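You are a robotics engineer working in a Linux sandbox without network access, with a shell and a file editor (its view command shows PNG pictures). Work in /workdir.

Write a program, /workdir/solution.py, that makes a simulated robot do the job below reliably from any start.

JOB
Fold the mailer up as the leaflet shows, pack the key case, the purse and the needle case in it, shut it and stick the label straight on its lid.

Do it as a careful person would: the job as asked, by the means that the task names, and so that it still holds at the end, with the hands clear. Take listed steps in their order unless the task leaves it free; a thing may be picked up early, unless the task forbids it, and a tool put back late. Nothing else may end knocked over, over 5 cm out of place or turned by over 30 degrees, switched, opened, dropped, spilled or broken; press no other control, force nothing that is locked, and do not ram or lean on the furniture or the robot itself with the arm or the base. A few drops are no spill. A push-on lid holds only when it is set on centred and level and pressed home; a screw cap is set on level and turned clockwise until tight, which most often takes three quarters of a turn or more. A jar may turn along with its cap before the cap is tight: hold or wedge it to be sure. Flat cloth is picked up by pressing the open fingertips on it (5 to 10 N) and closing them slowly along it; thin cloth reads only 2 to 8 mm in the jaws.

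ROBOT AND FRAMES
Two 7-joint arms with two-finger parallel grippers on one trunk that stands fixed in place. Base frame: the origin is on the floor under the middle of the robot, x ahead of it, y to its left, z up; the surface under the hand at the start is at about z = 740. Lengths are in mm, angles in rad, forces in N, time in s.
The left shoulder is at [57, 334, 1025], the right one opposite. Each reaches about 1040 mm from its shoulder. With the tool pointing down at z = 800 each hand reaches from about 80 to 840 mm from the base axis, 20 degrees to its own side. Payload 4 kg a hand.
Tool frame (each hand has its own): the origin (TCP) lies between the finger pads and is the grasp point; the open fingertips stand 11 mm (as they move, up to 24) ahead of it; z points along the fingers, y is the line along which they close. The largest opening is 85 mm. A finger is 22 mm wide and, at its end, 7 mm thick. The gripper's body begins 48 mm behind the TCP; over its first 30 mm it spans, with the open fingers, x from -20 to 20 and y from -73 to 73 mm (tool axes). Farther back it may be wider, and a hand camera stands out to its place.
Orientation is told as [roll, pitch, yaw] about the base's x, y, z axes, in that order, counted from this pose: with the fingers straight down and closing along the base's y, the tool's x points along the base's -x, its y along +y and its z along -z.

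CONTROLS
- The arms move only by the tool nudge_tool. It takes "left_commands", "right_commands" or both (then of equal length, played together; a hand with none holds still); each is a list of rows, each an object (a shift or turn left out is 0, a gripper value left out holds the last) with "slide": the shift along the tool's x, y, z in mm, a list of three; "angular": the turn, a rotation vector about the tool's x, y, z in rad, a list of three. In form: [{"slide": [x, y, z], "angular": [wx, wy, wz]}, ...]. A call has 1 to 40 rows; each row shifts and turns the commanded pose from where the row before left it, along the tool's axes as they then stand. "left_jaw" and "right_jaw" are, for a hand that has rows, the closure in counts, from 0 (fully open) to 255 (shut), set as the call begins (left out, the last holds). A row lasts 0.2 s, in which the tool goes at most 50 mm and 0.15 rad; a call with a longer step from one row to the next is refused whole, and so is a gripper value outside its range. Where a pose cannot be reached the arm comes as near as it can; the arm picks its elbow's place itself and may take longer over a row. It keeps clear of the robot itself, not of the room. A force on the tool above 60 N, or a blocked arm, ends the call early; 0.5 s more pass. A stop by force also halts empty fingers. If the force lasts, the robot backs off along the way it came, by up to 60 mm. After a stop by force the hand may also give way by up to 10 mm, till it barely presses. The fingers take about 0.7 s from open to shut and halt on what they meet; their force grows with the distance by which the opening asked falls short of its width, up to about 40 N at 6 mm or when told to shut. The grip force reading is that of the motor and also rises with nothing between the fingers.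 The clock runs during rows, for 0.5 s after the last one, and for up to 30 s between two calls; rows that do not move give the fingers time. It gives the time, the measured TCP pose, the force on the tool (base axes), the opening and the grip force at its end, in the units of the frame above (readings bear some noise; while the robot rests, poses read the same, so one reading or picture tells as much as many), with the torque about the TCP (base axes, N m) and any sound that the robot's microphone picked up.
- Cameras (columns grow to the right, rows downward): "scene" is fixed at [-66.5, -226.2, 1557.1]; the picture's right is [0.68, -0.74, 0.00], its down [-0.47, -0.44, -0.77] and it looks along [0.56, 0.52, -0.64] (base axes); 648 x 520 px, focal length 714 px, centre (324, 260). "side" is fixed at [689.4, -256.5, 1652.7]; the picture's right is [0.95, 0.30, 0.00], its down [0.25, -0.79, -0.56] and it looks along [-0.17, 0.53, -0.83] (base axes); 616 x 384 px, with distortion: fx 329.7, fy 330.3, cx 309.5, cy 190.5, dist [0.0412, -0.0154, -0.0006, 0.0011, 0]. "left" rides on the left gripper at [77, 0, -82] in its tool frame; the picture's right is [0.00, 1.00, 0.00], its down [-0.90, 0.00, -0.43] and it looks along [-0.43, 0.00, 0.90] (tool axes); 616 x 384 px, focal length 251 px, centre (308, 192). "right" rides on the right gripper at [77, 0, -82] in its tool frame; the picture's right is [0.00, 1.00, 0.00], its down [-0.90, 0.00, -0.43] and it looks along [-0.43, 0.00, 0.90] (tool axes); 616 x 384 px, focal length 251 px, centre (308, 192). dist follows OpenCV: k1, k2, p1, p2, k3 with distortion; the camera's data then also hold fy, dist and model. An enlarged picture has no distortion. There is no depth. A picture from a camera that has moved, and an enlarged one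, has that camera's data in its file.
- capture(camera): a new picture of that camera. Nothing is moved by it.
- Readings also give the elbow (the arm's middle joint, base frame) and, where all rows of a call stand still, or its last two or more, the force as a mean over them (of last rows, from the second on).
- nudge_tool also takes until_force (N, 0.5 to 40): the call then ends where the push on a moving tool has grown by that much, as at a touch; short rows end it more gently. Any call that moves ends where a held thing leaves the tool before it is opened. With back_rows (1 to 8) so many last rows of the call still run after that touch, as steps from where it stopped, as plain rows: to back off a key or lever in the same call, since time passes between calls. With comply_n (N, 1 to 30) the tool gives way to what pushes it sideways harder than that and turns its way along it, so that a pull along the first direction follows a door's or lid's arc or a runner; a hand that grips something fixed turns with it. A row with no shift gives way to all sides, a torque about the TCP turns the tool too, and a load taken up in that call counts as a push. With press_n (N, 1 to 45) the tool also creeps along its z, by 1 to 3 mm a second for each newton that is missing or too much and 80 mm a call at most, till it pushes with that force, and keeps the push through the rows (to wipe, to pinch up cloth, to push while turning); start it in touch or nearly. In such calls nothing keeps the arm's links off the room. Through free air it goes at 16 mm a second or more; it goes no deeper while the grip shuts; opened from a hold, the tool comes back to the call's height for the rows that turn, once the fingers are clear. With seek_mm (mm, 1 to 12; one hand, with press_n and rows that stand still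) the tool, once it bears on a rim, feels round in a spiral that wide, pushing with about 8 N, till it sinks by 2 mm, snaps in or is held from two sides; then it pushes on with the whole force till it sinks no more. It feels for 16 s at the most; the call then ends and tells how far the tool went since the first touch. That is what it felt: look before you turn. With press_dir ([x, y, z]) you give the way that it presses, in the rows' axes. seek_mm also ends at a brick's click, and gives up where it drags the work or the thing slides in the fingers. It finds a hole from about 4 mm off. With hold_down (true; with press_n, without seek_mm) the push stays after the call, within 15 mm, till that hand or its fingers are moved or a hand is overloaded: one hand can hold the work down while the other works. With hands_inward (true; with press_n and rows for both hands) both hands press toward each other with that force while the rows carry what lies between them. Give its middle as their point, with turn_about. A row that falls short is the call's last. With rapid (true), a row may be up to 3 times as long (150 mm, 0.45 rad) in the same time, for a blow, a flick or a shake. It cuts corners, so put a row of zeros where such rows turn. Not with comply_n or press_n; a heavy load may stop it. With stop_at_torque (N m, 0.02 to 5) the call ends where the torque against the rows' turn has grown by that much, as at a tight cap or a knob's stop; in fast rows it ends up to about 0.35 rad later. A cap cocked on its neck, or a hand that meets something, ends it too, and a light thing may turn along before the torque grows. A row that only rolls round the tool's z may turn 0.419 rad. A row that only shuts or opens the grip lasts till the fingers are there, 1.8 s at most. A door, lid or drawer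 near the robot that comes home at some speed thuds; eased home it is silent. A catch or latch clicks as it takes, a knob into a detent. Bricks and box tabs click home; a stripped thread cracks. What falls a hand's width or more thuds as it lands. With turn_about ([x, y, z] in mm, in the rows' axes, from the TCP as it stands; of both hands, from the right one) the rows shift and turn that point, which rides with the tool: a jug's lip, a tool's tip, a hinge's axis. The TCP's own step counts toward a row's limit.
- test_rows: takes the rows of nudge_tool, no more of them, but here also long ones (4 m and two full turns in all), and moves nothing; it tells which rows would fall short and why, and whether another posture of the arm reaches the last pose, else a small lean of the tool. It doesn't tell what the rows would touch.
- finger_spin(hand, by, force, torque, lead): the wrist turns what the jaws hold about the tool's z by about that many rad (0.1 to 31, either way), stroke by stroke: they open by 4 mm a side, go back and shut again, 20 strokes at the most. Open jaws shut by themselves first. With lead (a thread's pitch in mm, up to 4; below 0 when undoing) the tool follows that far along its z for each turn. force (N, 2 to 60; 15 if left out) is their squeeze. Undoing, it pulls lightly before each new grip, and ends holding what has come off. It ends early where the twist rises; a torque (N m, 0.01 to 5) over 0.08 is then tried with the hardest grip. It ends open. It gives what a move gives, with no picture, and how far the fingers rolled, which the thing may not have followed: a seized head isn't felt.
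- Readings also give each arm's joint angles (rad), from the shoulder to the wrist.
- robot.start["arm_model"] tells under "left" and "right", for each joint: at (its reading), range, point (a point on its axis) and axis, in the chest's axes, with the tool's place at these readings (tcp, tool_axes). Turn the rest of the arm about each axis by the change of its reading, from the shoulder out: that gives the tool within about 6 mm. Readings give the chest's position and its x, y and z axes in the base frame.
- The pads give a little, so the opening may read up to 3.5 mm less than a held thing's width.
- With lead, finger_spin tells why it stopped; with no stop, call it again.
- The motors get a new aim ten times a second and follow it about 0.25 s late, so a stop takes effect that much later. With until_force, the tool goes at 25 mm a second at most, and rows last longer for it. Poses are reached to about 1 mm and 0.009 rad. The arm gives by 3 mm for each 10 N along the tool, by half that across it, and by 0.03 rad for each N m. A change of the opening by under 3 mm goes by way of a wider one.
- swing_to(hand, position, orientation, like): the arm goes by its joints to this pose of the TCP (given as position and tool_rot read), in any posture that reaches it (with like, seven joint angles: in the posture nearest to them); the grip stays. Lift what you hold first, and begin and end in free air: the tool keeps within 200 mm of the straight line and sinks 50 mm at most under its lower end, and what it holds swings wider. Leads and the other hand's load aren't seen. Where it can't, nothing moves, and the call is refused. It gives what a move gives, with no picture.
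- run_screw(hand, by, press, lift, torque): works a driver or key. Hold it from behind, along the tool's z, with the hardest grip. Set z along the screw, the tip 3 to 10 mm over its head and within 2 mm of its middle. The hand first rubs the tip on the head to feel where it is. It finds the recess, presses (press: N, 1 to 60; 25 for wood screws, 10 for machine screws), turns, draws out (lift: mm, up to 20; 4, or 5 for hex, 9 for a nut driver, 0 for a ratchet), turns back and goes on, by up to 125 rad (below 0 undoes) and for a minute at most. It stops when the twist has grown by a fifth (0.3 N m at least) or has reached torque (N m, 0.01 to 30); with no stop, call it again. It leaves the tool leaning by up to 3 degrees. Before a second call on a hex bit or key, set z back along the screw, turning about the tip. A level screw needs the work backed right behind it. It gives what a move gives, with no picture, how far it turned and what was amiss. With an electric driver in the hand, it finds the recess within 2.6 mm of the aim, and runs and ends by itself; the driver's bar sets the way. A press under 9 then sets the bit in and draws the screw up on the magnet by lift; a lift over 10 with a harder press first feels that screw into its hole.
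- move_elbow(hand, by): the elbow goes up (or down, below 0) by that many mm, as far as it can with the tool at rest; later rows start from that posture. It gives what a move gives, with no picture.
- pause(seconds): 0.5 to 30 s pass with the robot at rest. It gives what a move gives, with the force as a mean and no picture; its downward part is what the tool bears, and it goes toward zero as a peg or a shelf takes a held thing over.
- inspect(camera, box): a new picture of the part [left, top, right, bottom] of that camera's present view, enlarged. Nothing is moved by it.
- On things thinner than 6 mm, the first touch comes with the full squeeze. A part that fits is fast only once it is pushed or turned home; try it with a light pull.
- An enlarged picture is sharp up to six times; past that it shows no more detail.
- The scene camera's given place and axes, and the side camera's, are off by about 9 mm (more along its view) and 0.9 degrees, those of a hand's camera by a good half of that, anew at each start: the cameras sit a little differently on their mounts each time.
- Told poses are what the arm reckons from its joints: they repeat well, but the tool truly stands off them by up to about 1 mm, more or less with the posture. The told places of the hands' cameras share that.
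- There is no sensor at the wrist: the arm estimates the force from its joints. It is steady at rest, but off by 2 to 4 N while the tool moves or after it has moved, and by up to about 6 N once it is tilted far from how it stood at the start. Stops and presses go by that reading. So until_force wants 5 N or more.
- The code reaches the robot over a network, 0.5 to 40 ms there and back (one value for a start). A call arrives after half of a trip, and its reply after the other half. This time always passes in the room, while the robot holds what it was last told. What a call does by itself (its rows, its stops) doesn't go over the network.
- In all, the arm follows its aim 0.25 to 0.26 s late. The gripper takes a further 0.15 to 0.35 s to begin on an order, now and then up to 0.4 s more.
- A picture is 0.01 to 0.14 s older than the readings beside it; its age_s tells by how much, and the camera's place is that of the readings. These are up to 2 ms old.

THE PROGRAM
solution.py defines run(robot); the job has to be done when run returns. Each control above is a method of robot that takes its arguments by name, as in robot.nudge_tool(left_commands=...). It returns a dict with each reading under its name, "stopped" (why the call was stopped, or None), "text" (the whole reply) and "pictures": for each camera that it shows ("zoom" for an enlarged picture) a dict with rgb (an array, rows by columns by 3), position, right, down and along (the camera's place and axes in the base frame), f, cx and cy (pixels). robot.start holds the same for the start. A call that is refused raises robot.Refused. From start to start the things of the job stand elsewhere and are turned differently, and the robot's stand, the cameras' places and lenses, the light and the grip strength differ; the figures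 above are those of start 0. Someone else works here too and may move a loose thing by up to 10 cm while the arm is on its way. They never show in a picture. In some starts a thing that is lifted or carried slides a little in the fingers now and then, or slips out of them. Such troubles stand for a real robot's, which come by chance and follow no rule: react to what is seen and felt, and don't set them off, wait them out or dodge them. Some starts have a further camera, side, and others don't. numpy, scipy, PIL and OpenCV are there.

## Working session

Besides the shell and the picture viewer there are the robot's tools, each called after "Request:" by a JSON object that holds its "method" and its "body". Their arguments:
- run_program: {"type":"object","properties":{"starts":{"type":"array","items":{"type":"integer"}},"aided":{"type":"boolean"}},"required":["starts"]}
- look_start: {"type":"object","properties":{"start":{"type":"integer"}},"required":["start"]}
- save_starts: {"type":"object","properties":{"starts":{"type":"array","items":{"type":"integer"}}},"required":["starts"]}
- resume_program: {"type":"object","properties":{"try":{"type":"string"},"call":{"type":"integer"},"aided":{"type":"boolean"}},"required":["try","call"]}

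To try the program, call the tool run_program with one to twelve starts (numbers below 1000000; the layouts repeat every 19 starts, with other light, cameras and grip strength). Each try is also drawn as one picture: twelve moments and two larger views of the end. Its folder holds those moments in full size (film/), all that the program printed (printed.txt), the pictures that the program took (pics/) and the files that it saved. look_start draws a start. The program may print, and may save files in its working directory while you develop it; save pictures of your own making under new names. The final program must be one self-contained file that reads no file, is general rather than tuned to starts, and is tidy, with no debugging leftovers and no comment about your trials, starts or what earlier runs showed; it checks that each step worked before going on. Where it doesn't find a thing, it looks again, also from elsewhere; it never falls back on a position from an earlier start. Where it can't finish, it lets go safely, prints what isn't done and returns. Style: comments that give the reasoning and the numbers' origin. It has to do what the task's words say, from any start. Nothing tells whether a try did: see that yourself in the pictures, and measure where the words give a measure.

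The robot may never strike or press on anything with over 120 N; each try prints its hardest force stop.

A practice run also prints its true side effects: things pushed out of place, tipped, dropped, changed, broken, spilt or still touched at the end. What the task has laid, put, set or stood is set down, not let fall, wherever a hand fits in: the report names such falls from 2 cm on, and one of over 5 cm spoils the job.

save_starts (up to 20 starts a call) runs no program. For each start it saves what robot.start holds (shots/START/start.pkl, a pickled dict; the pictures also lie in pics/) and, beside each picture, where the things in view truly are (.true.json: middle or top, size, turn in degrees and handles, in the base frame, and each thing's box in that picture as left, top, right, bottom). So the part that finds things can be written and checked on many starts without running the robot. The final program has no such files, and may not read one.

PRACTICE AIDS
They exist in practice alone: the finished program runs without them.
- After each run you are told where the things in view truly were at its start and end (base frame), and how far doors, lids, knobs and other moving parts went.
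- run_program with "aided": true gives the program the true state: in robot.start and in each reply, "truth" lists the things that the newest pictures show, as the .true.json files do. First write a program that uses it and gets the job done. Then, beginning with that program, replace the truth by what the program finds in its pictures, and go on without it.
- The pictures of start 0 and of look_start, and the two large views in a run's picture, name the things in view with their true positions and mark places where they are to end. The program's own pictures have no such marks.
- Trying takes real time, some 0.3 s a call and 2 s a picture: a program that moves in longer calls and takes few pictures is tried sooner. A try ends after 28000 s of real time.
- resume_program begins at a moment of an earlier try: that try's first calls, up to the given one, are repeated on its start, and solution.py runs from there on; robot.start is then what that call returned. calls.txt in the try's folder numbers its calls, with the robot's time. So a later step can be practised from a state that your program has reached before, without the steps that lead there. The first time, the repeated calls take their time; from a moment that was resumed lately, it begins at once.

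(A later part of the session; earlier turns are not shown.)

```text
truly, at the start (base frame, mm): mailer middle [600.0, 301.0, 741.0], turned -117.0 degrees; key case middle [540.0, 553.0, 748.0], turned -113.0 degrees; mailer inside top [603.0, 300.0, 743.0], turned -117.0 degrees; purse middle [680.0, 652.0, 749.0], turned 77.0 degrees; needle case middle [791.0, 423.0, 748.0], turned -6.0 degrees; label middle [757.0, -6.0, 815.0], turned -103.0 degrees; mailer right inner wall middle [506.0, 116.0, 741.0], turned to 0.0 degrees (shut 90.0, open 0.0); mailer right wall top middle [523.0, 149.0, 741.0], turned to 0.0 degrees (shut 90.0, open 0.0); mailer right outer wall middle [540.0, 183.0, 741.0], turned to 0.0 degrees (shut 90.0, open 0.0); mailer right front ear middle [460.0, 235.0, 741.0], turned to -0.0 degrees (shut 90.0, open 0.0); top frame middle [515.0, -255.0, 761.0], turned -90.0 degrees; lid middle [80.0, 650.0, 1093.0], turned 0.0 degrees; mailer right back ear middle [629.0, 149.0, 741.0], turned to 0.0 degrees (shut 90.0, open 0.0); frame rest middle [515.0, -255.0, 748.0], turned -90.0 degrees; button tin middle [80.0, 650.0, 1017.0], turned 0.0 degrees; mailer left front ear middle [570.0, 453.0, 741.0], turned to -0.0 degrees (shut 90.0, open 0.0)
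truly, at the end (base frame, mm): mailer middle [605.0, 237.0, 741.0], turned -92.0 degrees; key case middle [598.0, 236.0, 751.0], turned 179.0 degrees; mailer inside top [609.0, 237.0, 743.0], turned -92.0 degrees; purse middle [601.0, 236.0, 769.0], turned -2.0 degrees; needle case middle [608.0, 238.0, 786.0], turned -3.0 degrees; label middle [606.0, 215.0, 810.0], turned -91.0 degrees; mailer right wall top middle [601.0, 142.0, 810.0], turned to 92.5 degrees (shut 90.0, open 0.0); mailer left wall top middle [608.0, 332.0, 810.0], turned to 91.1 degrees (shut 90.0, open 0.0); mailer right front ear middle [565.0, 143.0, 777.0], turned to 89.5 degrees (shut 90.0, open 0.0); mailer right lid wing middle [603.0, 149.0, 782.0], turned to 88.2 degrees (shut 90.0, open 0.0); mailer right outer wall middle [601.0, 138.0, 776.0], turned to 89.6 degrees (shut 90.0, open 0.0); mailer right inner wall middle [602.0, 145.0, 776.0], turned to 87.8 degrees (shut 90.0, open 0.0); mailer left front ear middle [571.0, 333.0, 777.0], turned to 89.5 degrees (shut 90.0, open 0.0); mailer left lid wing middle [609.0, 324.0, 782.0], turned to 88.3 degrees (shut 90.0, open 0.0); mailer left outer wall middle [608.0, 335.0, 776.0], turned to 89.6 degrees (shut 90.0, open 0.0); mailer left inner wall middle [608.0, 328.0, 776.0], turned to 89.1 degrees (shut 90.0, open 0.0)
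truly, parts that move: mailer right inner wall turns from 90 (shut) to 0 (open) degrees: 0 at the start, 0 to 135.6 on the way, 87.8 at the end; mailer right wall top turns from 90 (shut) to 0 (open) degrees: 0 at the start, -0.9 to 93.8 on the way, 92.5 at the end; mailer right outer wall turns from 90 (shut) to 0 (open) degrees: 0 at the start, -0.1 to 91.8 on the way, 89.6 at the end; mailer right front ear turns from 90 (shut) to 0 (open) degrees: -0 at the start, -16.9 to 150.4 on the way, 89.5 at the end; mailer right back ear turns from 90 (shut) to 0 (open) degrees: 0 at the start, -20.7 to 149.2 on the way, 89.6 at the end; mailer left front ear turns from 90 (shut) to 0 (open) degrees: -0 at the start, -16.9 to 149.3 on the way, 89.5 at the end; mailer front wall turns from 90 (shut) to 0 (open) degrees: 0 at the start, -0.1 to 142.6 on the way, 85.1 at the end; mailer left wall top turns from 90 (shut) to 0 (open) degrees: 0 at the start, -0.5 to 93.9 on the way, 91.1 at the end
OK t1001 real 1766

start 92: the program ran to its end; ended at 1081 s after 594 calls; force stops 0; side effects: none; picture: runs/076_start92/film.png
truly, at the start (base frame, mm): mailer middle [610.0, 221.0, 741.0], turned -86.0 degrees; key case middle [655.0, 575.0, 748.0], turned 21.0 degrees; mailer inside top [614.0, 221.0, 743.0], turned -86.0 degrees; purse middle [731.0, 476.0, 749.0], turned 156.0 degrees; needle case middle [458.0, 526.0, 748.0], turned 121.0 degrees; label middle [769.0, -1.0, 815.0], turned -91.0 degrees; mailer right front ear middle [525.0, 92.0, 741.0], turned to -0.0 degrees (shut 90.0, open 0.0); mailer front wall middle [515.0, 214.0, 741.0], turned to 0.0 degrees (shut 90.0, open 0.0); mailer right inner wall middle [626.0, 13.0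, 741.0], turned to 0.0 degrees (shut 90.0, open 0.0); mailer right wall top middle [623.0, 50.0, 741.0], turned to 0.0 degrees (shut 90.0, open 0.0); mailer right outer wall middle [620.0, 88.0, 741.0], turned to 0.0 degrees (shut 90.0, open 0.0); top frame middle [515.0, -255.0, 761.0], turned -90.0 degrees; mailer left inner wall middle [595.0, 428.0, 741.0], turned to 0.0 degrees (shut 90.0, open 0.0); frame rest middle [515.0, -255.0, 748.0], turned -90.0 degrees; lid middle [80.0, 650.0, 1093.0], turned 0.0 degrees; button tin middle [80.0, 650.0, 1017.0], turned 0.0 degrees
truly, at the end (base frame, mm): mailer middle [604.0, 236.0, 741.0], turned -92.0 degrees; key case middle [607.0, 234.0, 751.0], turned -1.0 degrees; mailer inside top [608.0, 236.0, 743.0], turned -92.0 degrees; purse middle [607.0, 236.0, 769.0], turned -180.0 degrees; needle case middle [606.0, 236.0, 786.0], turned -1.0 degrees; label middle [604.0, 213.0, 810.0], turned -92.0 degrees; mailer right wall top middle [601.0, 141.0, 810.0], turned to 92.5 degrees (shut 90.0, open 0.0); mailer left wall top middle [607.0, 331.0, 810.0], turned to 90.7 degrees (shut 90.0, open 0.0); mailer right front ear middle [565.0, 142.0, 777.0], turned to 89.5 degrees (shut 90.0, open 0.0); mailer right lid wing middle [602.0, 148.0, 782.0], turned to 88.2 degrees (shut 90.0, open 0.0); mailer right outer wall middle [601.0, 137.0, 776.0], turned to 89.6 degrees (shut 90.0, open 0.0); mailer right inner wall middle [601.0, 144.0, 776.0], turned to 87.8 degrees (shut 90.0, open 0.0); mailer left front ear middle [570.0, 332.0, 777.0], turned to 89.5 degrees (shut 90.0, open 0.0); mailer left lid wing middle [607.0, 323.0, 782.0], turned to 88.1 degrees (shut 90.0, open 0.0); mailer left outer wall middle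 [607.0, 334.0, 776.0], turned to 89.6 degrees (shut 90.0, open 0.0); mailer left inner wall middle [607.0, 328.0, 776.0], turned to 89.7 degrees (shut 90.0, open 0.0)
truly, parts that move: mailer right front ear turns from 90 (shut) to 0 (open) degrees: -0 at the start, -17.6 to 149.1 on the way, 89.5 at the end; mailer front wall turns from 90 (shut) to 0 (open) degrees: 0 at the start, -0.1 to 142.8 on the way, 85.6 at the end; mailer right inner wall turns from 90 (shut) to 0 (open) degrees: 0 at the start, 0 to 138.2 on the way, 87.8 at the end; mailer right wall top turns from 90 (shut) to 0 (open) degrees: 0 at the start, -0.6 to 94.3 on the way, 92.5 at the end; mailer right outer wall turns from 90 (shut) to 0 (open) degrees: 0 at the start, -0.1 to 90.5 on the way, 89.6 at the end; mailer left inner wall turns from 90 (shut) to 0 (open) degrees: 0 at the start, 0 to 139 on the way, 89.7 at the end; mailer left wall top turns from 90 (shut) to 0 (open) degrees: 0 at the start, -0.5 to 94.1 on the way, 90.7 at the end; mailer left front ear turns from 90 (shut) to 0 (open) degrees: -0 at the start, -17.6 to 148.1 on the way, 89.5 at the end
OK t1080 real 1887

start 93: the program ran to its end; ended at 934 s after 530 calls; force stops 0; side effects: none; picture: runs/076_start93/film.png
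truly, at the start (base frame, mm): mailer middle [446.0, 377.0, 741.0], turned -64.0 degrees; key case middle [597.0, 661.0, 748.0], turned 165.0 degrees; mailer inside top [450.0, 378.0, 743.0], turned -64.0 degrees; purse middle [318.0, 679.0, 749.0], turned -95.0 degrees; needle case middle [421.0, 746.0, 748.0], turned 82.0 degrees; label middle [606.0, 61.0, 815.0], turned -65.0 degrees; button tin middle [-70.0, 750.0, 1017.0], turned 0.0 degrees; lid middle [-70.0, 750.0, 1093.0], turned 0.0 degrees; leather gusset middle [543.0, -103.0, 805.0], turned -90.0 degrees; pocket wall middle [484.0, -155.0, 805.0], turned -90.0 degrees; top frame middle [365.0, -155.0, 761.0], turned -90.0 degrees; mailer right front ear middle [415.0, 225.0, 741.0], turned to -0.0 degrees (shut 90.0, open 0.0); frame rest middle [365.0, -155.0, 748.0], turned -90.0 degrees; mailer right inner wall middle [538.0, 190.0, 741.0], turned to 0.0 degrees (shut 90.0, open 0.0); label feeder middle [639.0, 77.0, 777.0], turned -65.0 degrees; mailer right wall top middle [522.0, 223.0, 741.0], turned to 0.0 degrees (shut 90.0, open 0.0)
truly, at the end (base frame, mm): mailer middle [604.0, 295.0, 741.0], turned -93.0 degrees; key case middle [604.0, 293.0, 751.0], turned 178.0 degrees; mailer inside top [608.0, 294.0, 743.0], turned -93.0 degrees; purse middle [604.0, 293.0, 769.0], turned -2.0 degrees; needle case middle [605.0, 296.0, 786.0], turned -4.0 degrees; label middle [605.0, 274.0, 810.0], turned -93.0 degrees; mailer right wall top middle [600.0, 200.0, 810.0], turned to 92.7 degrees (shut 90.0, open 0.0); mailer right front ear middle [563.0, 202.0, 777.0], turned to 89.5 degrees (shut 90.0, open 0.0); mailer left wall top middle [609.0, 390.0, 810.0], turned to 91.5 degrees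 (shut 90.0, open 0.0); mailer right lid wing middle [601.0, 207.0, 782.0], turned to 88.2 degrees (shut 90.0, open 0.0); mailer right outer wall middle [600.0, 196.0, 776.0], turned to 89.6 degrees (shut 90.0, open 0.0); mailer right inner wall middle [600.0, 203.0, 776.0], turned to 87.6 degrees (shut 90.0, open 0.0); mailer front wall middle [540.0, 298.0, 776.0], turned to 85.3 degrees (shut 90.0, open 0.0); mailer left front ear middle [573.0, 392.0, 777.0], turned to 89.5 degrees (shut 90.0, open 0.0); mailer left lid wing middle [610.0, 382.0, 782.0], turned to 88.1 degrees (shut 90.0, open 0.0); mailer tuck flap middle [546.0, 298.0, 775.0], turned to 88.2 degrees (shut 90.0, open 0.0)
truly, parts that move: mailer right front ear turns from 90 (shut) to 0 (open) degrees: -0 at the start, -18.3 to 149.5 on the way, 89.5 at the end; mailer right inner wall turns from 90 (shut) to 0 (open) degrees: 0 at the start, 0 to 137 on the way, 87.6 at the end; mailer right wall top turns from 90 (shut) to 0 (open) degrees: 0 at the start, -0.4 to 94.4 on the way, 92.7 at the end; mailer left inner wall turns from 90 (shut) to 0 (open) degrees: 0 at the start, 0 to 137.7 on the way, 88.9 at the end; mailer left wall top turns from 90 (shut) to 0 (open) degrees: 0 at the start, -0.4 to 94.3 on the way, 91.5 at the end; mailer left outer wall turns from 90 (shut) to 0 (open) degrees: 0 at the start, -0.1 to 90.4 on the way, 89.6 at the end; mailer left back ear turns from 90 (shut) to 0 (open) degrees: 0 at the start, -24.6 to 144.7 on the way, 89.6 at the end; mailer left lid wing turns from 90 (shut) to 0 (open) degrees: 0 at the start, 0 to 96 on the way, 88.1 at the end
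OK t934 real 1606

start 94: the program ran to its end; ended at 1037 s after 591 calls; force stops 0; side effects: none; picture: runs/076_start94/film.png
truly, at the start (base frame, mm): mailer middle [487.0, 353.0, 741.0], turned -93.0 degrees; key case middle [362.0, 752.0, 748.0], turned -42.0 degrees; mailer inside top [491.0, 353.0, 743.0], turned -93.0 degrees; purse middle [603.0, 557.0, 749.0], turned 39.0 degrees; needle case middle [481.0, 749.0, 748.0], turned -126.0 degrees; label middle [641.0, 30.0, 815.0], turned -69.0 degrees; mailer left front ear middle [398.0, 480.0, 741.0], turned to -0.0 degrees (shut 90.0, open 0.0); mailer left outer wall middle [493.0, 486.0, 741.0], turned to 0.0 degrees (shut 90.0, open 0.0); mailer left wall top middle [495.0, 524.0, 741.0], turned to 0.0 degrees (shut 90.0, open 0.0); mailer left inner wall middle [497.0, 561.0, 741.0], turned to 0.0 degrees (shut 90.0, open 0.0); mailer front wall middle [391.0, 358.0, 741.0], turned to 0.0 degrees (shut 90.0, open 0.0); mailer left back ear middle [587.0, 471.0, 741.0], turned to 0.0 degrees (shut 90.0, open 0.0); mailer right inner wall middle [476.0, 146.0, 741.0], turned to 0.0 degrees (shut 90.0, open 0.0); mailer right wall top middle [478.0, 183.0, 741.0], turned to 0.0 degrees (shut 90.0, open 0.0); mailer right front ear middle [386.0, 236.0, 741.0], turned to -0.0 degrees (shut 90.0, open 0.0); mailer back wall middle [583.0, 349.0, 741.0], turned to -0.0 degrees (shut 90.0, open 0.0)
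truly, at the end (base frame, mm): mailer middle [605.0, 247.0, 741.0], turned -95.0 degrees; key case middle [601.0, 246.0, 751.0], turned 176.0 degrees; mailer inside top [609.0, 247.0, 743.0], turned -95.0 degrees; purse middle [604.0, 245.0, 769.0], turned -4.0 degrees; needle case middle [612.0, 246.0, 786.0], turned 173.0 degrees; label middle [604.0, 225.0, 810.0], turned -95.0 degrees; mailer right wall top middle [597.0, 152.0, 810.0], turned to 93.0 degrees (shut 90.0, open 0.0); mailer right front ear middle [560.0, 156.0, 777.0], turned to 89.5 degrees (shut 90.0, open 0.0); mailer left wall top middle [613.0, 342.0, 810.0], turned to 92.2 degrees (shut 90.0, open 0.0); mailer right lid wing middle [599.0, 160.0, 782.0], turned to 88.1 degrees (shut 90.0, open 0.0); mailer right outer wall middle [597.0, 149.0, 776.0], turned to 89.6 degrees (shut 90.0, open 0.0); mailer right inner wall middle [597.0, 156.0, 776.0], turned to 87.4 degrees (shut 90.0, open 0.0); mailer front wall middle [541.0, 253.0, 776.0], turned to 85.3 degrees (shut 90.0, open 0.0); mailer lid middle [605.0, 247.0, 808.0], turned to 91.2 degrees (shut 90.0, open 0.0); mailer tuck flap middle [546.0, 252.0, 775.0], turned to 88.3 degrees (shut 90.0, open 0.0); mailer left front ear middle [576.0, 345.0, 777.0], turned to 89.5 degrees (shut 90.0, open 0.0)
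truly, parts that move: mailer left front ear turns from 90 (shut) to 0 (open) degrees: -0 at the start, -19.2 to 145.3 on the way, 89.5 at the end; mailer left outer wall turns from 90 (shut) to 0 (open) degrees: 0 at the start, -0.1 to 90.4 on the way, 89.6 at the end; mailer left wall top turns from 90 (shut) to 0 (open) degrees: 0 at the start, -0.6 to 94.4 on the way, 92.2 at the end; mailer left inner wall turns from 90 (shut) to 0 (open) degrees: 0 at the start, 0 to 136.9 on the way, 87.7 at the end; mailer front wall turns from 90 (shut) to 0 (open) degrees: 0 at the start, 0 to 143.4 on the way, 85.3 at the end; mailer left back ear turns from 90 (shut) to 0 (open) degrees: 0 at the start, -22.8 to 146.2 on the way, 89.6 at the end; mailer right inner wall turns from 90 (shut) to 0 (open) degrees: 0 at the start, 0 to 138.5 on the way, 87.4 at the end; mailer right wall top turns from 90 (shut) to 0 (open) degrees: 0 at the start, -0.8 to 94.4 on the way, 93 at the end
OK t1037 real 1762

start 95: the program ran to its end; ended at 997 s after 559 calls; force stops 0; side effects: none; picture: runs/076_start95/film.png
truly, at the start (base frame, mm): mailer middle [414.0, 255.0, 741.0], turned -94.0 degrees; key case middle [347.0, 651.0, 748.0], turned -139.0 degrees; mailer inside top [418.0, 254.0, 743.0], turned -94.0 degrees; purse middle [629.0, 473.0, 749.0], turned 101.0 degrees; needle case middle [630.0, 591.0, 748.0], turned -43.0 degrees; label middle [679.0, -31.0, 815.0], turned -53.0 degrees; mailer right wall top middle [403.0, 84.0, 741.0], turned to 0.0 degrees (shut 90.0, open 0.0); mailer right inner wall middle [401.0, 47.0, 741.0], turned to 0.0 degrees (shut 90.0, open 0.0); mailer right outer wall middle [405.0, 122.0, 741.0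], turned to 0.0 degrees (shut 90.0, open 0.0); mailer right back ear middle [501.0, 126.0, 741.0], turned to 0.0 degrees (shut 90.0, open 0.0); mailer right lid wing middle [597.0, 130.0, 741.0], turned to 0.0 degrees (shut 90.0, open 0.0); mailer right front ear middle [312.0, 138.0, 741.0], turned to -0.0 degrees (shut 90.0, open 0.0); mailer left inner wall middle [427.0, 462.0, 741.0], turned to 0.0 degrees (shut 90.0, open 0.0); mailer left wall top middle [424.0, 425.0, 741.0], turned to 0.0 degrees (shut 90.0, open 0.0); mailer back wall middle [510.0, 249.0, 741.0], turned to -0.0 degrees (shut 90.0, open 0.0); mailer left outer wall middle [422.0, 387.0, 741.0], turned to 0.0 degrees (shut 90.0, open 0.0)
truly, at the end (base frame, mm): mailer middle [604.0, 235.0, 741.0], turned -93.0 degrees; key case middle [600.0, 232.0, 751.0], turned 177.0 degrees; mailer inside top [608.0, 235.0, 743.0], turned -93.0 degrees; purse middle [604.0, 234.0, 769.0], turned -2.0 degrees; needle case middle [611.0, 236.0, 786.0], turned -5.0 degrees; label middle [605.0, 213.0, 810.0], turned -93.0 degrees; mailer right wall top middle [599.0, 140.0, 810.0], turned to 91.7 degrees (shut 90.0, open 0.0); mailer right front ear middle [562.0, 142.0, 777.0], turned to 89.5 degrees (shut 90.0, open 0.0); mailer left wall top middle [609.0, 330.0, 811.0], turned to 90.2 degrees (shut 90.0, open 0.0); mailer right lid wing middle [601.0, 148.0, 782.0], turned to 88.4 degrees (shut 90.0, open 0.0); mailer right outer wall middle [599.0, 137.0, 776.0], turned to 89.6 degrees (shut 90.0, open 0.0); mailer right inner wall middle [599.0, 144.0, 776.0], turned to 88.3 degrees (shut 90.0, open 0.0); mailer front wall middle [540.0, 239.0, 776.0], turned to 85.0 degrees (shut 90.0, open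 0.0); mailer tuck flap middle [546.0, 238.0, 775.0], turned to 87.9 degrees (shut 90.0, open 0.0); mailer lid middle [605.0, 235.0, 808.0], turned to 91.6 degrees (shut 90.0, open 0.0); mailer left front ear middle [572.0, 332.0, 777.0], turned to 89.5 degrees (shut 90.0, open 0.0)
truly, parts that move: mailer right wall top turns from 90 (shut) to 0 (open) degrees: 0 at the start, -0.4 to 92.9 on the way, 91.7 at the end; mailer right inner wall turns from 90 (shut) to 0 (open) degrees: 0 at the start, 0 to 132.9 on the way, 88.3 at the end; mailer right outer wall turns from 90 (shut) to 0 (open) degrees: 0 at the start, -0.1 to 90.5 on the way, 89.6 at the end; mailer right back ear turns from 90 (shut) to 0 (open) degrees: 0 at the start, -11.4 to 150.3 on the way, 89.6 at the end; mailer right lid wing turns from 90 (shut) to 0 (open) degrees: 0 at the start, -0.2 to 96.8 on the way, 88.4 at the end; mailer right front ear turns from 90 (shut) to 0 (open) degrees: -0 at the start, -16.7 to 150.5 on the way, 89.5 at the end; mailer left inner wall turns from 90 (shut) to 0 (open) degrees: 0 at the start, 0 to 137.7 on the way, 90 at the end; mailer left wall top turns from 90 (shut) to 0 (open) degrees: 0 at the start, -0.5 to 91.8 on the way, 90.2 at the end
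OK t997 real 1702

start 96: the program ran to its end; ended at 1031 s after 580 calls; force stops 0; side effects: none; picture: runs/076_start96/film.png
truly, at the start (base frame, mm): mailer middle [412.0, 205.0, 741.0], turned -101.0 degrees; key case middle [422.0, 538.0, 748.0], turned 44.0 degrees; mailer inside top [416.0, 204.0, 743.0], turned -101.0 degrees; purse middle [554.0, 427.0, 749.0], turned -57.0 degrees; needle case middle [652.0, 480.0, 748.0], turned 51.0 degrees; label middle [719.0, -3.0, 815.0], turned -98.0 degrees; mailer right outer wall middle [387.0, 75.0, 741.0], turned to 0.0 degrees (shut 90.0, open 0.0); mailer right wall top middle [380.0, 37.0, 741.0], turned to 0.0 degrees (shut 90.0, open 0.0); mailer right inner wall middle [372.0, 1.0, 741.0], turned to 0.0 degrees (shut 90.0, open 0.0); mailer right front ear middle [296.0, 103.0, 741.0], turned to -0.0 degrees (shut 90.0, open 0.0); mailer right back ear middle [482.0, 67.0, 741.0], turned to 0.0 degrees (shut 90.0, open 0.0); mailer front wall middle [318.0, 223.0, 741.0], turned to 0.0 degrees (shut 90.0, open 0.0); mailer left inner wall middle [452.0, 409.0, 741.0], turned to 0.0 degrees (shut 90.0, open 0.0); mailer back wall middle [507.0, 187.0, 741.0], turned to -0.0 degrees (shut 90.0, open 0.0); mailer left wall top middle [445.0, 373.0, 741.0], turned to 0.0 degrees (shut 90.0, open 0.0); mailer right lid wing middle [578.0, 58.0, 741.0], turned to 0.0 degrees (shut 90.0, open 0.0)
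truly, at the end (base frame, mm): mailer middle [603.0, 238.0, 741.0], turned -91.0 degrees; key case middle [599.0, 235.0, 751.0], turned 180.0 degrees; mailer inside top [607.0, 237.0, 743.0], turned -91.0 degrees; purse middle [598.0, 237.0, 769.0], turned -1.0 degrees; needle case middle [602.0, 236.0, 786.0], turned -2.0 degrees; label middle [604.0, 216.0, 810.0], turned -91.0 degrees; mailer right wall top middle [601.0, 142.0, 810.0], turned to 92.6 degrees (shut 90.0, open 0.0); mailer left wall top middle [606.0, 333.0, 810.0], turned to 92.1 degrees (shut 90.0, open 0.0); mailer right front ear middle [564.0, 143.0, 777.0], turned to 89.5 degrees (shut 90.0, open 0.0); mailer right lid wing middle [602.0, 150.0, 782.0], turned to 88.1 degrees (shut 90.0, open 0.0); mailer right outer wall middle [601.0, 139.0, 776.0], turned to 89.6 degrees (shut 90.0, open 0.0); mailer right inner wall middle [601.0, 146.0, 776.0], turned to 87.7 degrees (shut 90.0, open 0.0); mailer left front ear middle [569.0, 334.0, 777.0], turned to 89.5 degrees (shut 90.0, open 0.0); mailer left lid wing middle [607.0, 325.0, 782.0], turned to 89.1 degrees (shut 90.0, open 0.0); mailer left outer wall middle [606.0, 336.0, 776.0], turned to 89.6 degrees (shut 90.0, open 0.0); mailer left inner wall middle [606.0, 329.0, 776.0], turned to 87.3 degrees (shut 90.0, open 0.0)
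truly, parts that move: mailer right outer wall turns from 90 (shut) to 0 (open) degrees: 0 at the start, -0.1 to 90.5 on the way, 89.6 at the end; mailer right wall top turns from 90 (shut) to 0 (open) degrees: 0 at the start, -0.5 to 93.9 on the way, 92.6 at the end; mailer right inner wall turns from 90 (shut) to 0 (open) degrees: 0 at the start, 0 to 136.8 on the way, 87.7 at the end; mailer right front ear turns from 90 (shut) to 0 (open) degrees: -0 at the start, -17.1 to 149.4 on the way, 89.5 at the end; mailer right back ear turns from 90 (shut) to 0 (open) degrees: 0 at the start, -28 to 150.3 on the way, 89.6 at the end; mailer front wall turns from 90 (shut) to 0 (open) degrees: 0 at the start, 0 to 142.6 on the way, 85.2 at the end; mailer left inner wall turns from 90 (shut) to 0 (open) degrees: 0 at the start, 0 to 110.2 on the way, 87.3 at the end; mailer back wall turns from 90 (shut) to 0 (open) degrees: -0 at the start, -0.1 to 148.2 on the way, 91 at the end
OK t1031 real 1818

start 97: the program ran to its end; ended at 1023 s after 559 calls; force stops 0; side effects: none; picture: runs/076_start97/film.png
truly, at the start (base frame, mm): mailer middle [451.0, 257.0, 741.0], turned -97.0 degrees; key case middle [398.0, 598.0, 748.0], turned -158.0 degrees; mailer inside top [455.0, 256.0, 743.0], turned -97.0 degrees; purse middle [427.0, 734.0, 749.0], turned -160.0 degrees; needle case middle [673.0, 538.0, 748.0], turned -25.0 degrees; label middle [777.0, 87.0, 815.0], turned -72.0 degrees; mailer right inner wall middle [426.0, 50.0, 741.0], turned to 0.0 degrees (shut 90.0, open 0.0); mailer right wall top middle [430.0, 87.0, 741.0], turned to 0.0 degrees (shut 90.0, open 0.0); mailer right outer wall middle [435.0, 125.0, 741.0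], turned to 0.0 degrees (shut 90.0, open 0.0); mailer right front ear middle [342.0, 147.0, 741.0], turned to -0.0 degrees (shut 90.0, open 0.0); mailer right back ear middle [530.0, 124.0, 741.0], turned to 0.0 degrees (shut 90.0, open 0.0); top frame middle [415.0, -205.0, 761.0], turned -90.0 degrees; pocket wall middle [534.0, -205.0, 805.0], turned -90.0 degrees; leather gusset middle [593.0, -153.0, 805.0], turned -90.0 degrees; frame rest middle [415.0, -205.0, 748.0], turned -90.0 degrees; mailer left inner wall middle [475.0, 464.0, 741.0], turned to 0.0 degrees (shut 90.0, open 0.0)
truly, at the end (base frame, mm): mailer middle [606.0, 237.0, 741.0], turned -90.0 degrees; key case middle [605.0, 234.0, 751.0], turned -180.0 degrees; mailer inside top [610.0, 237.0, 743.0], turned -90.0 degrees; purse middle [607.0, 236.0, 769.0], turned -179.0 degrees; needle case middle [607.0, 235.0, 786.0], turned 1.0 degrees; label middle [606.0, 214.0, 810.0], turned -90.0 degrees; mailer right wall top middle [606.0, 142.0, 810.0], turned to 92.7 degrees (shut 90.0, open 0.0); mailer left wall top middle [606.0, 332.0, 810.0], turned to 91.3 degrees (shut 90.0, open 0.0); mailer right front ear middle [569.0, 142.0, 777.0], turned to 89.5 degrees (shut 90.0, open 0.0); mailer right lid wing middle [607.0, 149.0, 782.0], turned to 88.1 degrees (shut 90.0, open 0.0); mailer right outer wall middle [606.0, 138.0, 776.0], turned to 89.6 degrees (shut 90.0, open 0.0); mailer right inner wall middle [606.0, 145.0, 776.0], turned to 87.7 degrees (shut 90.0, open 0.0); mailer left front ear middle [569.0, 332.0, 777.0], turned to 89.5 degrees (shut 90.0, open 0.0); mailer left lid wing middle [607.0, 325.0, 782.0], turned to 88.1 degrees (shut 90.0, open 0.0); mailer left outer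 wall middle [606.0, 335.0, 776.0], turned to 89.6 degrees (shut 90.0, open 0.0); mailer left inner wall middle [606.0, 329.0, 776.0], turned to 89.0 degrees (shut 90.0, open 0.0)
truly, parts that move: mailer right inner wall turns from 90 (shut) to 0 (open) degrees: 0 at the start, 0 to 136.5 on the way, 87.7 at the end; mailer right wall top turns from 90 (shut) to 0 (open) degrees: 0 at the start, -0.4 to 94.1 on the way, 92.7 at the end; mailer right outer wall turns from 90 (shut) to 0 (open) degrees: 0 at the start, -0.1 to 90.5 on the way, 89.6 at the end; mailer right front ear turns from 90 (shut) to 0 (open) degrees: -0 at the start, -14.9 to 150.3 on the way, 89.5 at the end; mailer right back ear turns from 90 (shut) to 0 (open) degrees: 0 at the start, -24.2 to 151.8 on the way, 89.6 at the end; mailer left inner wall turns from 90 (shut) to 0 (open) degrees: 0 at the start, 0 to 137.6 on the way, 89 at the end; mailer left wall top turns from 90 (shut) to 0 (open) degrees: 0 at the start, -0.5 to 94 on the way, 91.3 at the end; mailer left outer wall turns from 90 (shut) to 0 (open) degrees: 0 at the start, 0 to 90.4 on the way, 89.6 at the end
OK t1023 real 1797

start 98: the program ran to its end; ended at 1050 s after 607 calls; force stops 0; side effects: none; picture: runs/076_start98/film.png
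truly, at the start (base frame, mm): mailer middle [409.0, 266.0, 741.0], turned -97.0 degrees; key case middle [376.0, 573.0, 748.0], turned 154.0 degrees; mailer inside top [412.0, 265.0, 743.0], turned -97.0 degrees; purse middle [564.0, 605.0, 749.0], turned 5.0 degrees; needle case middle [296.0, 469.0, 748.0], turned 178.0 degrees; label middle [575.0, 5.0, 815.0], turned -78.0 degrees; mailer right inner wall middle [383.0, 59.0, 741.0], turned to 0.0 degrees (shut 90.0, open 0.0); mailer right wall top middle [388.0, 96.0, 741.0], turned to 0.0 degrees (shut 90.0, open 0.0); mailer right outer wall middle [392.0, 134.0, 741.0], turned to 0.0 degrees (shut 90.0, open 0.0); mailer right front ear middle [300.0, 156.0, 741.0], turned to -0.0 degrees (shut 90.0, open 0.0); mailer left inner wall middle [434.0, 472.0, 741.0], turned to 0.0 degrees (shut 90.0, open 0.0); mailer left wall top middle [429.0, 435.0, 741.0], turned to 0.0 degrees (shut 90.0, open 0.0); mailer right back ear middle [487.0, 133.0, 741.0], turned to 0.0 degrees (shut 90.0, open 0.0); leather gusset middle [493.0, -153.0, 805.0], turned -90.0 degrees; mailer left outer wall middle [425.0, 398.0, 741.0], turned to 0.0 degrees (shut 90.0, open 0.0); mailer left front ear middle [330.0, 399.0, 741.0], turned to -0.0 degrees (shut 90.0, open 0.0)
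truly, at the end (base frame, mm): mailer middle [604.0, 235.0, 741.0], turned -101.0 degrees; key case middle [602.0, 235.0, 751.0], turned 170.0 degrees; mailer inside top [608.0, 234.0, 743.0], turned -101.0 degrees; purse middle [602.0, 235.0, 769.0], turned -10.0 degrees; needle case middle [607.0, 237.0, 786.0], turned -11.0 degrees; label middle [602.0, 213.0, 810.0], turned -102.0 degrees; mailer right wall top middle [587.0, 141.0, 810.0], turned to 92.8 degrees (shut 90.0, open 0.0); mailer right front ear middle [551.0, 148.0, 777.0], turned to 89.5 degrees (shut 90.0, open 0.0); mailer right lid wing middle [589.0, 148.0, 782.0], turned to 88.1 degrees (shut 90.0, open 0.0); mailer left wall top middle [622.0, 328.0, 810.0], turned to 91.9 degrees (shut 90.0, open 0.0); mailer right outer wall middle [586.0, 138.0, 776.0], turned to 89.6 degrees (shut 90.0, open 0.0); mailer right inner wall middle [588.0, 144.0, 776.0], turned to 87.5 degrees (shut 90.0, open 0.0); mailer lid middle [605.0, 235.0, 808.0], turned to 91.3 degrees (shut 90.0, open 0.0); mailer front wall middle [541.0, 246.0, 776.0], turned to 85.2 degrees (shut 90.0, open 0.0); mailer tuck flap middle [546.0, 245.0, 775.0], turned to 88.2 degrees (shut 90.0, open 0.0); mailer right back ear middle [620.0, 135.0, 774.0], turned to 89.6 degrees (shut 90.0, open 0.0)
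truly, parts that move: mailer right inner wall turns from 90 (shut) to 0 (open) degrees: 0 at the start, 0 to 136.6 on the way, 87.5 at the end; mailer right wall top turns from 90 (shut) to 0 (open) degrees: 0 at the start, -0.5 to 94.2 on the way, 92.8 at the end; mailer right outer wall turns from 90 (shut) to 0 (open) degrees: 0 at the start, -0.1 to 90.7 on the way, 89.6 at the end; mailer right front ear turns from 90 (shut) to 0 (open) degrees: -0 at the start, -20.1 to 147.3 on the way, 89.5 at the end; mailer left inner wall turns from 90 (shut) to 0 (open) degrees: 0 at the start, 0 to 109.8 on the way, 87.5 at the end; mailer left wall top turns from 90 (shut) to 0 (open) degrees: 0 at the start, -0.5 to 92.8 on the way, 91.9 at the end; mailer right back ear turns from 90 (shut) to 0 (open) degrees: 0 at the start, -22.4 to 152.8 on the way, 89.6 at the end; mailer left outer wall turns from 90 (shut) to 0 (open) degrees: 0 at the start, 0 to 90.4 on the way, 89.6 at the end
OK t1050 real 1756

start 99: the program ran to its end; ended at 1039 s after 577 calls; force stops 0; side effects: none; picture: runs/076_start99/film.png
truly, at the start (base frame, mm): mailer middle [593.0, 240.0, 741.0], turned -105.0 degrees; key case middle [422.0, 522.0, 748.0], turned 95.0 degrees; mailer inside top [597.0, 239.0, 743.0], turned -105.0 degrees; purse middle [479.0, 633.0, 749.0], turned 39.0 degrees; needle case middle [509.0, 483.0, 748.0], turned -123.0 degrees; label middle [727.0, -20.0, 815.0], turned -127.0 degrees; mailer right front ear middle [471.0, 145.0, 741.0], turned to -0.0 degrees (shut 90.0, open 0.0); mailer right inner wall middle [540.0, 39.0, 741.0], turned to 0.0 degrees (shut 90.0, open 0.0); mailer right wall top middle [550.0,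 75.0, 741.0], turned to 0.0 degrees (shut 90.0, open 0.0); mailer right outer wall middle [560.0, 111.0, 741.0], turned to 0.0 degrees (shut 90.0, open 0.0); mailer front wall middle [501.0, 264.0, 741.0], turned to 0.0 degrees (shut 90.0, open 0.0); mailer right back ear middle [654.0, 97.0, 741.0], turned to 0.0 degrees (shut 90.0, open 0.0); mailer left front ear middle [533.0, 382.0, 741.0], turned to -0.0 degrees (shut 90.0, open 0.0); top frame middle [465.0, -255.0, 761.0], turned -90.0 degrees; frame rest middle [465.0, -255.0, 748.0], turned -90.0 degrees; mailer back wall middle [686.0, 215.0, 741.0], turned to -0.0 degrees (shut 90.0, open 0.0)
truly, at the end (base frame, mm): mailer middle [605.0, 236.0, 741.0], turned -94.0 degrees; key case middle [598.0, 234.0, 751.0], turned 176.0 degrees; mailer inside top [609.0, 236.0, 743.0], turned -94.0 degrees; purse middle [602.0, 235.0, 769.0], turned -7.0 degrees; needle case middle [610.0, 235.0, 786.0], turned 174.0 degrees; label middle [606.0, 216.0, 810.0], turned -94.0 degrees; mailer right wall top middle [599.0, 141.0, 810.0], turned to 92.7 degrees (shut 90.0, open 0.0); mailer right front ear middle [562.0, 144.0, 777.0], turned to 89.5 degrees (shut 90.0, open 0.0); mailer left wall top middle [612.0, 331.0, 810.0], turned to 91.9 degrees (shut 90.0, open 0.0); mailer right outer wall middle [599.0, 138.0, 776.0], turned to 89.6 degrees (shut 90.0, open 0.0); mailer right lid wing middle [601.0, 148.0, 782.0], turned to 88.1 degrees (shut 90.0, open 0.0); mailer right inner wall middle [599.0, 144.0, 776.0], turned to 87.7 degrees (shut 90.0, open 0.0); mailer left front ear middle [575.0, 334.0, 777.0], turned to 89.5 degrees (shut 90.0, open 0.0); mailer left lid wing middle [614.0, 323.0, 782.0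], turned to 88.6 degrees (shut 90.0, open 0.0); mailer left outer wall middle [612.0, 334.0, 776.0], turned to 89.6 degrees (shut 90.0, open 0.0); mailer left inner wall middle [612.0, 328.0, 776.0], turned to 88.1 degrees (shut 90.0, open 0.0)
truly, parts that move: mailer right front ear turns from 90 (shut) to 0 (open) degrees: -0 at the start, -16.6 to 149.6 on the way, 89.5 at the end; mailer right inner wall turns from 90 (shut) to 0 (open) degrees: 0 at the start, 0 to 136.5 on the way, 87.7 at the end; mailer right wall top turns from 90 (shut) to 0 (open) degrees: 0 at the start, -0.7 to 94 on the way, 92.7 at the end; mailer right outer wall turns from 90 (shut) to 0 (open) degrees: 0 at the start, -0.1 to 90.5 on the way, 89.6 at the end; mailer front wall turns from 90 (shut) to 0 (open) degrees: 0 at the start, 0 to 142.5 on the way, 85.4 at the end; mailer right back ear turns from 90 (shut) to 0 (open) degrees: 0 at the start, -19.5 to 151.1 on the way, 89.6 at the end; mailer left front ear turns from 90 (shut) to 0 (open) degrees: -0 at the start, -16.6 to 146.3 on the way, 89.5 at the end; mailer back wall turns from 90 (shut) to 0 (open) degrees: -0 at the start, -0.1 to 144.8 on the way, 90.1 at the end
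OK t1039 real 1803
```

```bash
cd /workdir; for d in runs/076_*; do echo == $d; grep -E "BAD|STOP|limit|short|REFUSED|swing|DROP|pulled|thud|crack|test of" $d/log.txt | grep -v "held thing left" | cut -c1-190; done
```

```text
== runs/076_start88
#130 t217 raise_lid measure at [467 312] -91 err [-0.1  2.7] 0.4 back=46(55) lid=2(1) flap=10(10) | q0.55 <<< BAD
#167 t297 ear_left_back measure at [467 315] -91 err [ 1.5 -0.6] -0.4 lbe=69(87) back=79(80) | rbe 0(-7) q0.23 <<< BAD
#174 t315 ear_left_front measure at [468 316] -90 err [1.8 0.5] -0.3 lfe=60(89) front=83(79) | rbe 0(-7) q0.25 <<< BAD
  #218 swing right 9 s from [1.2, 0.1, 0.7, 1.7, 2.9, -0.4, -0.4] to [0.6, 0.1, -0.1, 1.7, 0.1, 0.4, -0.0]
  #270 swing right 8 s from [-0.1, 0.2, -0.9, 1.6, -2.6, -0.5, 2.0] to [0.6, 0.1, 0.0, 1.7, -0.0, 0.4, 0.0]
#278 t527 side_walls look at [500 231] -94 err [0.3 3. ] -2.4 | q0.26 <<< BAD
#300 t568 side_wall_left measure at [502 232] -94 err [0.8 0.5] 0.1 lo=24(nan) li=25(16) | q0.11 <<< BAD
  #373 heard: thud
DROPPED purse
#497 t891 tuck look at [602 238] -93 err [ 0.8 -1.2] -0.3 lid=80(79) flap=86(97) | q0.43 <<< BAD
== runs/076_start89
#202 t379 ear_left_front measure at [471 296] -95 err [0.7 0.3] 0.1 lfe=72(88) front=82(79) | rbe 0(-8) q0.24 <<< BAD
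  #245 swing right 9 s from [1.1, 0.1, 0.6, 1.7, 2.9, -0.4, -0.5] to [0.6, 0.1, -0.1, 1.7, 0.0, 0.4, -0.0]
  #294 swing right 8 s from [-0.1, 0.2, -0.9, 1.6, -2.6, -0.5, 2.0] to [0.6, 0.1, 0.0, 1.7, -0.0, 0.4, 0.0]
#495 t912 shut lid at [606 234] -93 err [ 0.8 -2.1] 0.0 lid=43(38) flap=54(62) back=83(nan) lw=87(87) rw=87(87) | q0.26 <<< BAD
#502 t924 tuck look at [606 234] -93 err [-0.5 -1.9] 0.4 lid=42(38) flap=52(62) | q0.42 <<< BAD
== runs/076_start90
  #104 STOP stopped in row 9 (right hand): the force on the tool passed its limit at 60 N (the readings are from after the
  #174 limit left [0.12, 1.47, 0.04, 0.04, -0.06, 2.05, -0.03]
  #174 left hand out of reach, approached as far as the arm can: row 2 (row 2: joint 4, 6 at its end (1 is at the shoulder); short by 7.0 mm and 0.035 rad)
#247 t452 ear_right_front measure at [479 301] -95 err [0.4 1.3] -0.5 rfe=68(87) front=81(80) | q0.27 <<< BAD
  #256 swing right 9 s from [1.2, 0.1, 0.6, 1.7, 2.8, -0.4, -0.4] to [0.6, 0.1, -0.0, 1.7, 0.0, 0.4, -0.0]
  #306 swing right 8 s from [-0.2, 0.2, -1.0, 1.6, -2.6, -0.5, 2.0] to [0.6, 0.1, 0.0, 1.7, -0.0, 0.4, 0.0]
#335 t628 side_wall_left measure at [500 232] -94 err [1.  0.9] -0.2 lo=39(nan) li=24(15) | q0.16 <<< BAD
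== runs/076_start91
#147 t247 raise_lid measure at [479 321] -100 err [-0.5  0.9] 0.5 back=54(54) lid=2(1) flap=-1(11) | q0.49 <<< BAD
  #155 left hand out of reach, approached as far as the arm can: row 2 (row 2: joint 4, 6 at its end (1 is at the shoulder); short by 7.0 mm and 0.017 rad)
  #156 left hand out of reach, approached as far as the arm can: row 1 (row 1: joint 4, 6 at its end (1 is at the shoulder); short by 6.0 mm and 0.035 rad)
#163 t280 back_wall measure at [479 322] -100 err [ 0.9 -1.4] 0.9 back=84(84) lid=2(1) flap=-1(11) | rbe 0(-7) q0.26 <<< BAD
#195 t349 ear_left_front measure at [481 325] -100 err [0.8 0.5] 0.3 lfe=80(88) front=79(80) | rbe 0(-7) q0.27 <<< BAD
#230 t421 ear_right_front measure at [481 323] -100 err [-1.2  2.4] 0.2 rfe=76(89) front=79(80) | q0.26 <<< BAD
#260 t482 side_wall_right measure at [482 325] -100 err [-2.2  1.1] -0.4 ro=22(nan) ri=26(15) | q0.14 <<< BAD
#314 t578 side_wall_left measure at [501 232] -94 err [0.5 0.7] 0.5 lo=36(nan) li=26(15) | q0.18 <<< BAD
  #428 limit left [-0.26, 0.6, -0.32, 2.51, -0.1, -0.83, 0.14]
#471 t846 shut lid at [605 236] -93 err [ 0.1 -1.3] 0.8 lid=43(38) flap=54(64) back=83(nan) lw=87(87) rw=87(87) | q0.32 <<< BAD
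#478 t858 tuck look at [605 236] -93 err [-0.6 -1.6] 0.7 lid=43(38) flap=53(64) | q0.40 <<< BAD
== runs/076_start92
  #176 limit left [0.12, 1.48, -0.13, 0.03, 0.14, 2.06, 0.03]
  #176 left hand out of reach, approached as far as the arm can: row 2 (row 2: joint 4, 6 at its end (1 is at the shoulder); short by 5.0 mm and 0.017 rad)
  #177 limit left [0.12, 1.48, -0.12, 0.05, 0.14, 2.05, 0.03]
  #177 left hand out of reach, approached as far as the arm can: row 1 (row 1: joint 4, 6 at its end (1 is at the shoulder); short by 5.0 mm and 0.017 rad)
#216 t407 ear_left_front measure at [482 323] -99 err [1.6 1.8] 0.0 lfe=64(87) front=78(81) | rbe 0(-8) q0.18 <<< BAD
#251 t482 ear_right_front measure at [482 322] -99 err [0.1 2.1] -0.3 rfe=79(88) front=80(80) | q0.27 <<< BAD
  #260 swing right 9 s from [1.2, 0.1, 0.7, 1.7, 2.8, -0.4, -0.5] to [0.5, 0.1, -0.1, 1.7, 0.1, 0.4, -0.1]
#316 t609 side_walls look at [500 230] -94 err [ 2.1 -0. ] -2.1 | q0.23 <<< BAD
#338 t652 side_wall_left measure at [502 232] -94 err [0.8 1.3] -0.2 lo=38(nan) li=25(16) | q0.10 <<< BAD
#503 t936 tuck look at [604 235] -92 err [ 1.3 -0.1] -0.5 lid=42(38) flap=54(63) | q0.39 <<< BAD
== runs/076_start93
#192 t368 ear_right_front measure at [442 359] -105 err [-1.4  0.6] -0.2 rfe=77(88) front=82(81) | q0.25 <<< BAD
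#222 t424 side_wall_right measure at [443 360] -106 err [-1.9 -0.8] -0.0 ro=34(nan) ri=31(16) | q0.19 <<< BAD
== runs/076_start94
#171 t316 ear_left_front measure at [470 351] -90 err [1.2 1.6] -0.1 lfe=64(86) front=82(80) | rbe 0(-9) q0.24 <<< BAD
#204 t388 ear_right_front measure at [469 350] -91 err [0.5 1.4] -0.2 rfe=76(86) front=81(81) | q0.25 <<< BAD
  #213 swing right 9 s from [1.2, 0.1, 0.7, 1.7, 2.8, -0.4, -0.4] to [0.6, 0.1, -0.1, 1.7, 0.0, 0.4, -0.0]
#234 t450 side_wall_right measure at [471 351] -91 err [-0.5  2. ] -0.6 ro=24(nan) ri=25(16) | q0.16 <<< BAD
  #264 swing right 8 s from [-0.2, 0.2, -0.9, 1.6, -2.6, -0.5, 2.0] to [0.6, 0.1, -0.0, 1.7, 0.0, 0.4, -0.0]
DROPPED needle case
== runs/076_start95
  #83 limit left [0.2, 0.54, -0.01, 2.52, 0.04, 0.08, -0.27]
#139 t237 raise_lid measure at [455 262] -90 err [0.5 9.7] 0.2 back=57(54) lid=-0(1) flap=2(10) | q0.33 <<< BAD
#153 t269 back_wall measure at [454 263] -89 err [ 1.5 -0. ] 0.3 back=84(81) lid=-2(1) flap=2(10) | q0.28 <<< BAD
  #227 swing right 10 s from [1.2, 0.1, 0.7, 1.7, 2.8, -0.4, -0.3] to [0.6, 0.1, -0.0, 1.7, 0.0, 0.4, -0.0]
  #278 swing right 8 s from [-0.1, 0.2, -0.9, 1.6, -2.6, -0.4, 2.0] to [0.6, 0.1, -0.0, 1.7, -0.0, 0.4, 0.0]
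#459 t837 shut lid at [604 235] -94 err [ 2.5 -2. ] 0.7 lid=43(nan) flap=56(64) back=82(nan) lw=87(87) rw=87(87) | q0.06 <<< BAD
#466 t848 tuck look at [604 235] -94 err [-0.5 -1.9] 1.0 lid=43(38) flap=54(64) | q0.37 <<< BAD
  #505 limit right [-0.43, 1.51, -1.2, 2.26, 3.05, 1.13, -0.19]
  #506 limit right [-0.39, 1.53, -1.19, 2.15, 3.06, 1.07, -0.19]
  #507 limit right [-0.38, 1.53, -1.19, 2.15, 3.06, 1.08, -0.19]
== runs/076_start96
#151 t264 raise_lid measure at [466 285] -95 err [ 2.4 -5.7] 0.1 back=52(54) lid=1(1) flap=8(10) | q0.50 <<< BAD
#231 t432 ear_right_front measure at [468 287] -96 err [-0.7  1.2] -0.0 rfe=79(88) front=79(79) | q0.24 <<< BAD
  #240 swing right 9 s from [1.2, 0.1, 0.6, 1.7, 2.9, -0.4, -0.5] to [0.6, 0.1, -0.1, 1.7, 0.0, 0.4, -0.0]
  #289 swing right 8 s from [-0.1, 0.2, -0.9, 1.6, -2.6, -0.4, 2.0] to [0.6, 0.1, -0.0, 1.7, 0.0, 0.4, -0.0]
#318 t606 side_wall_left measure at [502 232] -94 err [ 1.2 -0.7] 0.0 lo=37(nan) li=28(14) | q0.11 <<< BAD
#481 t875 shut lid at [607 235] -93 err [ 2.7 -2. ] -0.6 lid=42(36) flap=53(62) back=85(nan) lw=87(87) rw=87(87) | q0.22 <<< BAD
#488 t887 tuck look at [607 235] -93 err [ 0.8 -2.7] -0.5 lid=42(36) flap=50(62) | q0.38 <<< BAD
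== runs/076_start97
#154 t299 ear_left_front measure at [466 295] -90 err [0.9 0.5] 0.1 lfe=60(88) front=79(80) | rbe 0(-9) q0.27 <<< BAD
#188 t372 ear_right_front measure at [466 294] -90 err [-0.1  0.8] -0.5 rfe=77(89) front=79(79) | q0.25 <<< BAD
  #197 swing right 10 s from [1.2, 0.1, 0.7, 1.7, 2.9, -0.4, -0.4] to [0.6, 0.1, -0.1, 1.7, 0.1, 0.4, -0.0]
  #248 swing right 8 s from [-0.1, 0.2, -0.9, 1.6, -2.6, -0.5, 2.0] to [0.6, 0.1, 0.0, 1.7, -0.0, 0.4, 0.0]
#277 t549 side_wall_left measure at [502 232] -94 err [ 1.4 -1.4] -0.3 lo=36(nan) li=30(15) | q0.10 <<< BAD
DROPPED key case
#334 t648 pulled clear key case true [503.0, 460.0, 748.0] -132.0 tilt 0 err [1. 0.] 0
  #417 limit left [-0.11, 0.58, -0.16, 2.52, -0.07, -0.84, 0.01]
#462 t864 shut lid at [603 235] -91 err [ 2.2 -1.9] -0.6 lid=42(38) flap=52(61) back=83(nan) lw=87(87) rw=87(87) | q0.31 <<< BAD
#469 t876 tuck look at [603 235] -91 err [ 1.2 -2. ] -0.2 lid=41(38) flap=47(61) | q0.39 <<< BAD
== runs/076_start98
#342 t611 side_wall_left measure at [481 272] -102 err [0.  1.2] 0.2 lo=38(nan) li=24(14) | q0.13 <<< BAD
#511 t898 tuck look at [604 235] -101 err [-0.4 -0. ] -0.0 lid=41(38) flap=52(62) | q0.47 <<< BAD
== runs/076_start99
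#120 t186 raise_lid look at [465 291] -93 err [4.4 2.6] 0.6 | q0.06 <<< BAD
#201 t373 ear_left_front measure at [471 292] -93 err [0.6 1.4] 0.0 lfe=73(86) front=80(80) | rbe 0(-6) q0.30 <<< BAD
#234 t444 ear_right_front measure at [470 291] -93 err [1.1 3.4] -0.5 rfe=70(88) front=79(80) | q0.26 <<< BAD
  #243 swing right 9 s from [1.1, 0.1, 0.6, 1.7, 2.9, -0.4, -0.5] to [0.6, 0.1, -0.0, 1.7, 0.0, 0.4, -0.0]
  #291 swing right 8 s from [-0.1, 0.2, -0.9, 1.6, -2.6, -0.5, 2.0] to [0.6, 0.1, 0.0, 1.7, 0.0, 0.4, -0.0]
#320 t619 side_wall_left measure at [502 233] -94 err [1.  1.2] 0.4 lo=22(nan) li=26(14) | q0.11 <<< BAD
#477 t880 shut lid at [606 236] -95 err [ 0.9 -0.5] 0.5 lid=42(38) flap=54(62) back=83(nan) lw=87(87) rw=87(87) | q0.29 <<< BAD
```

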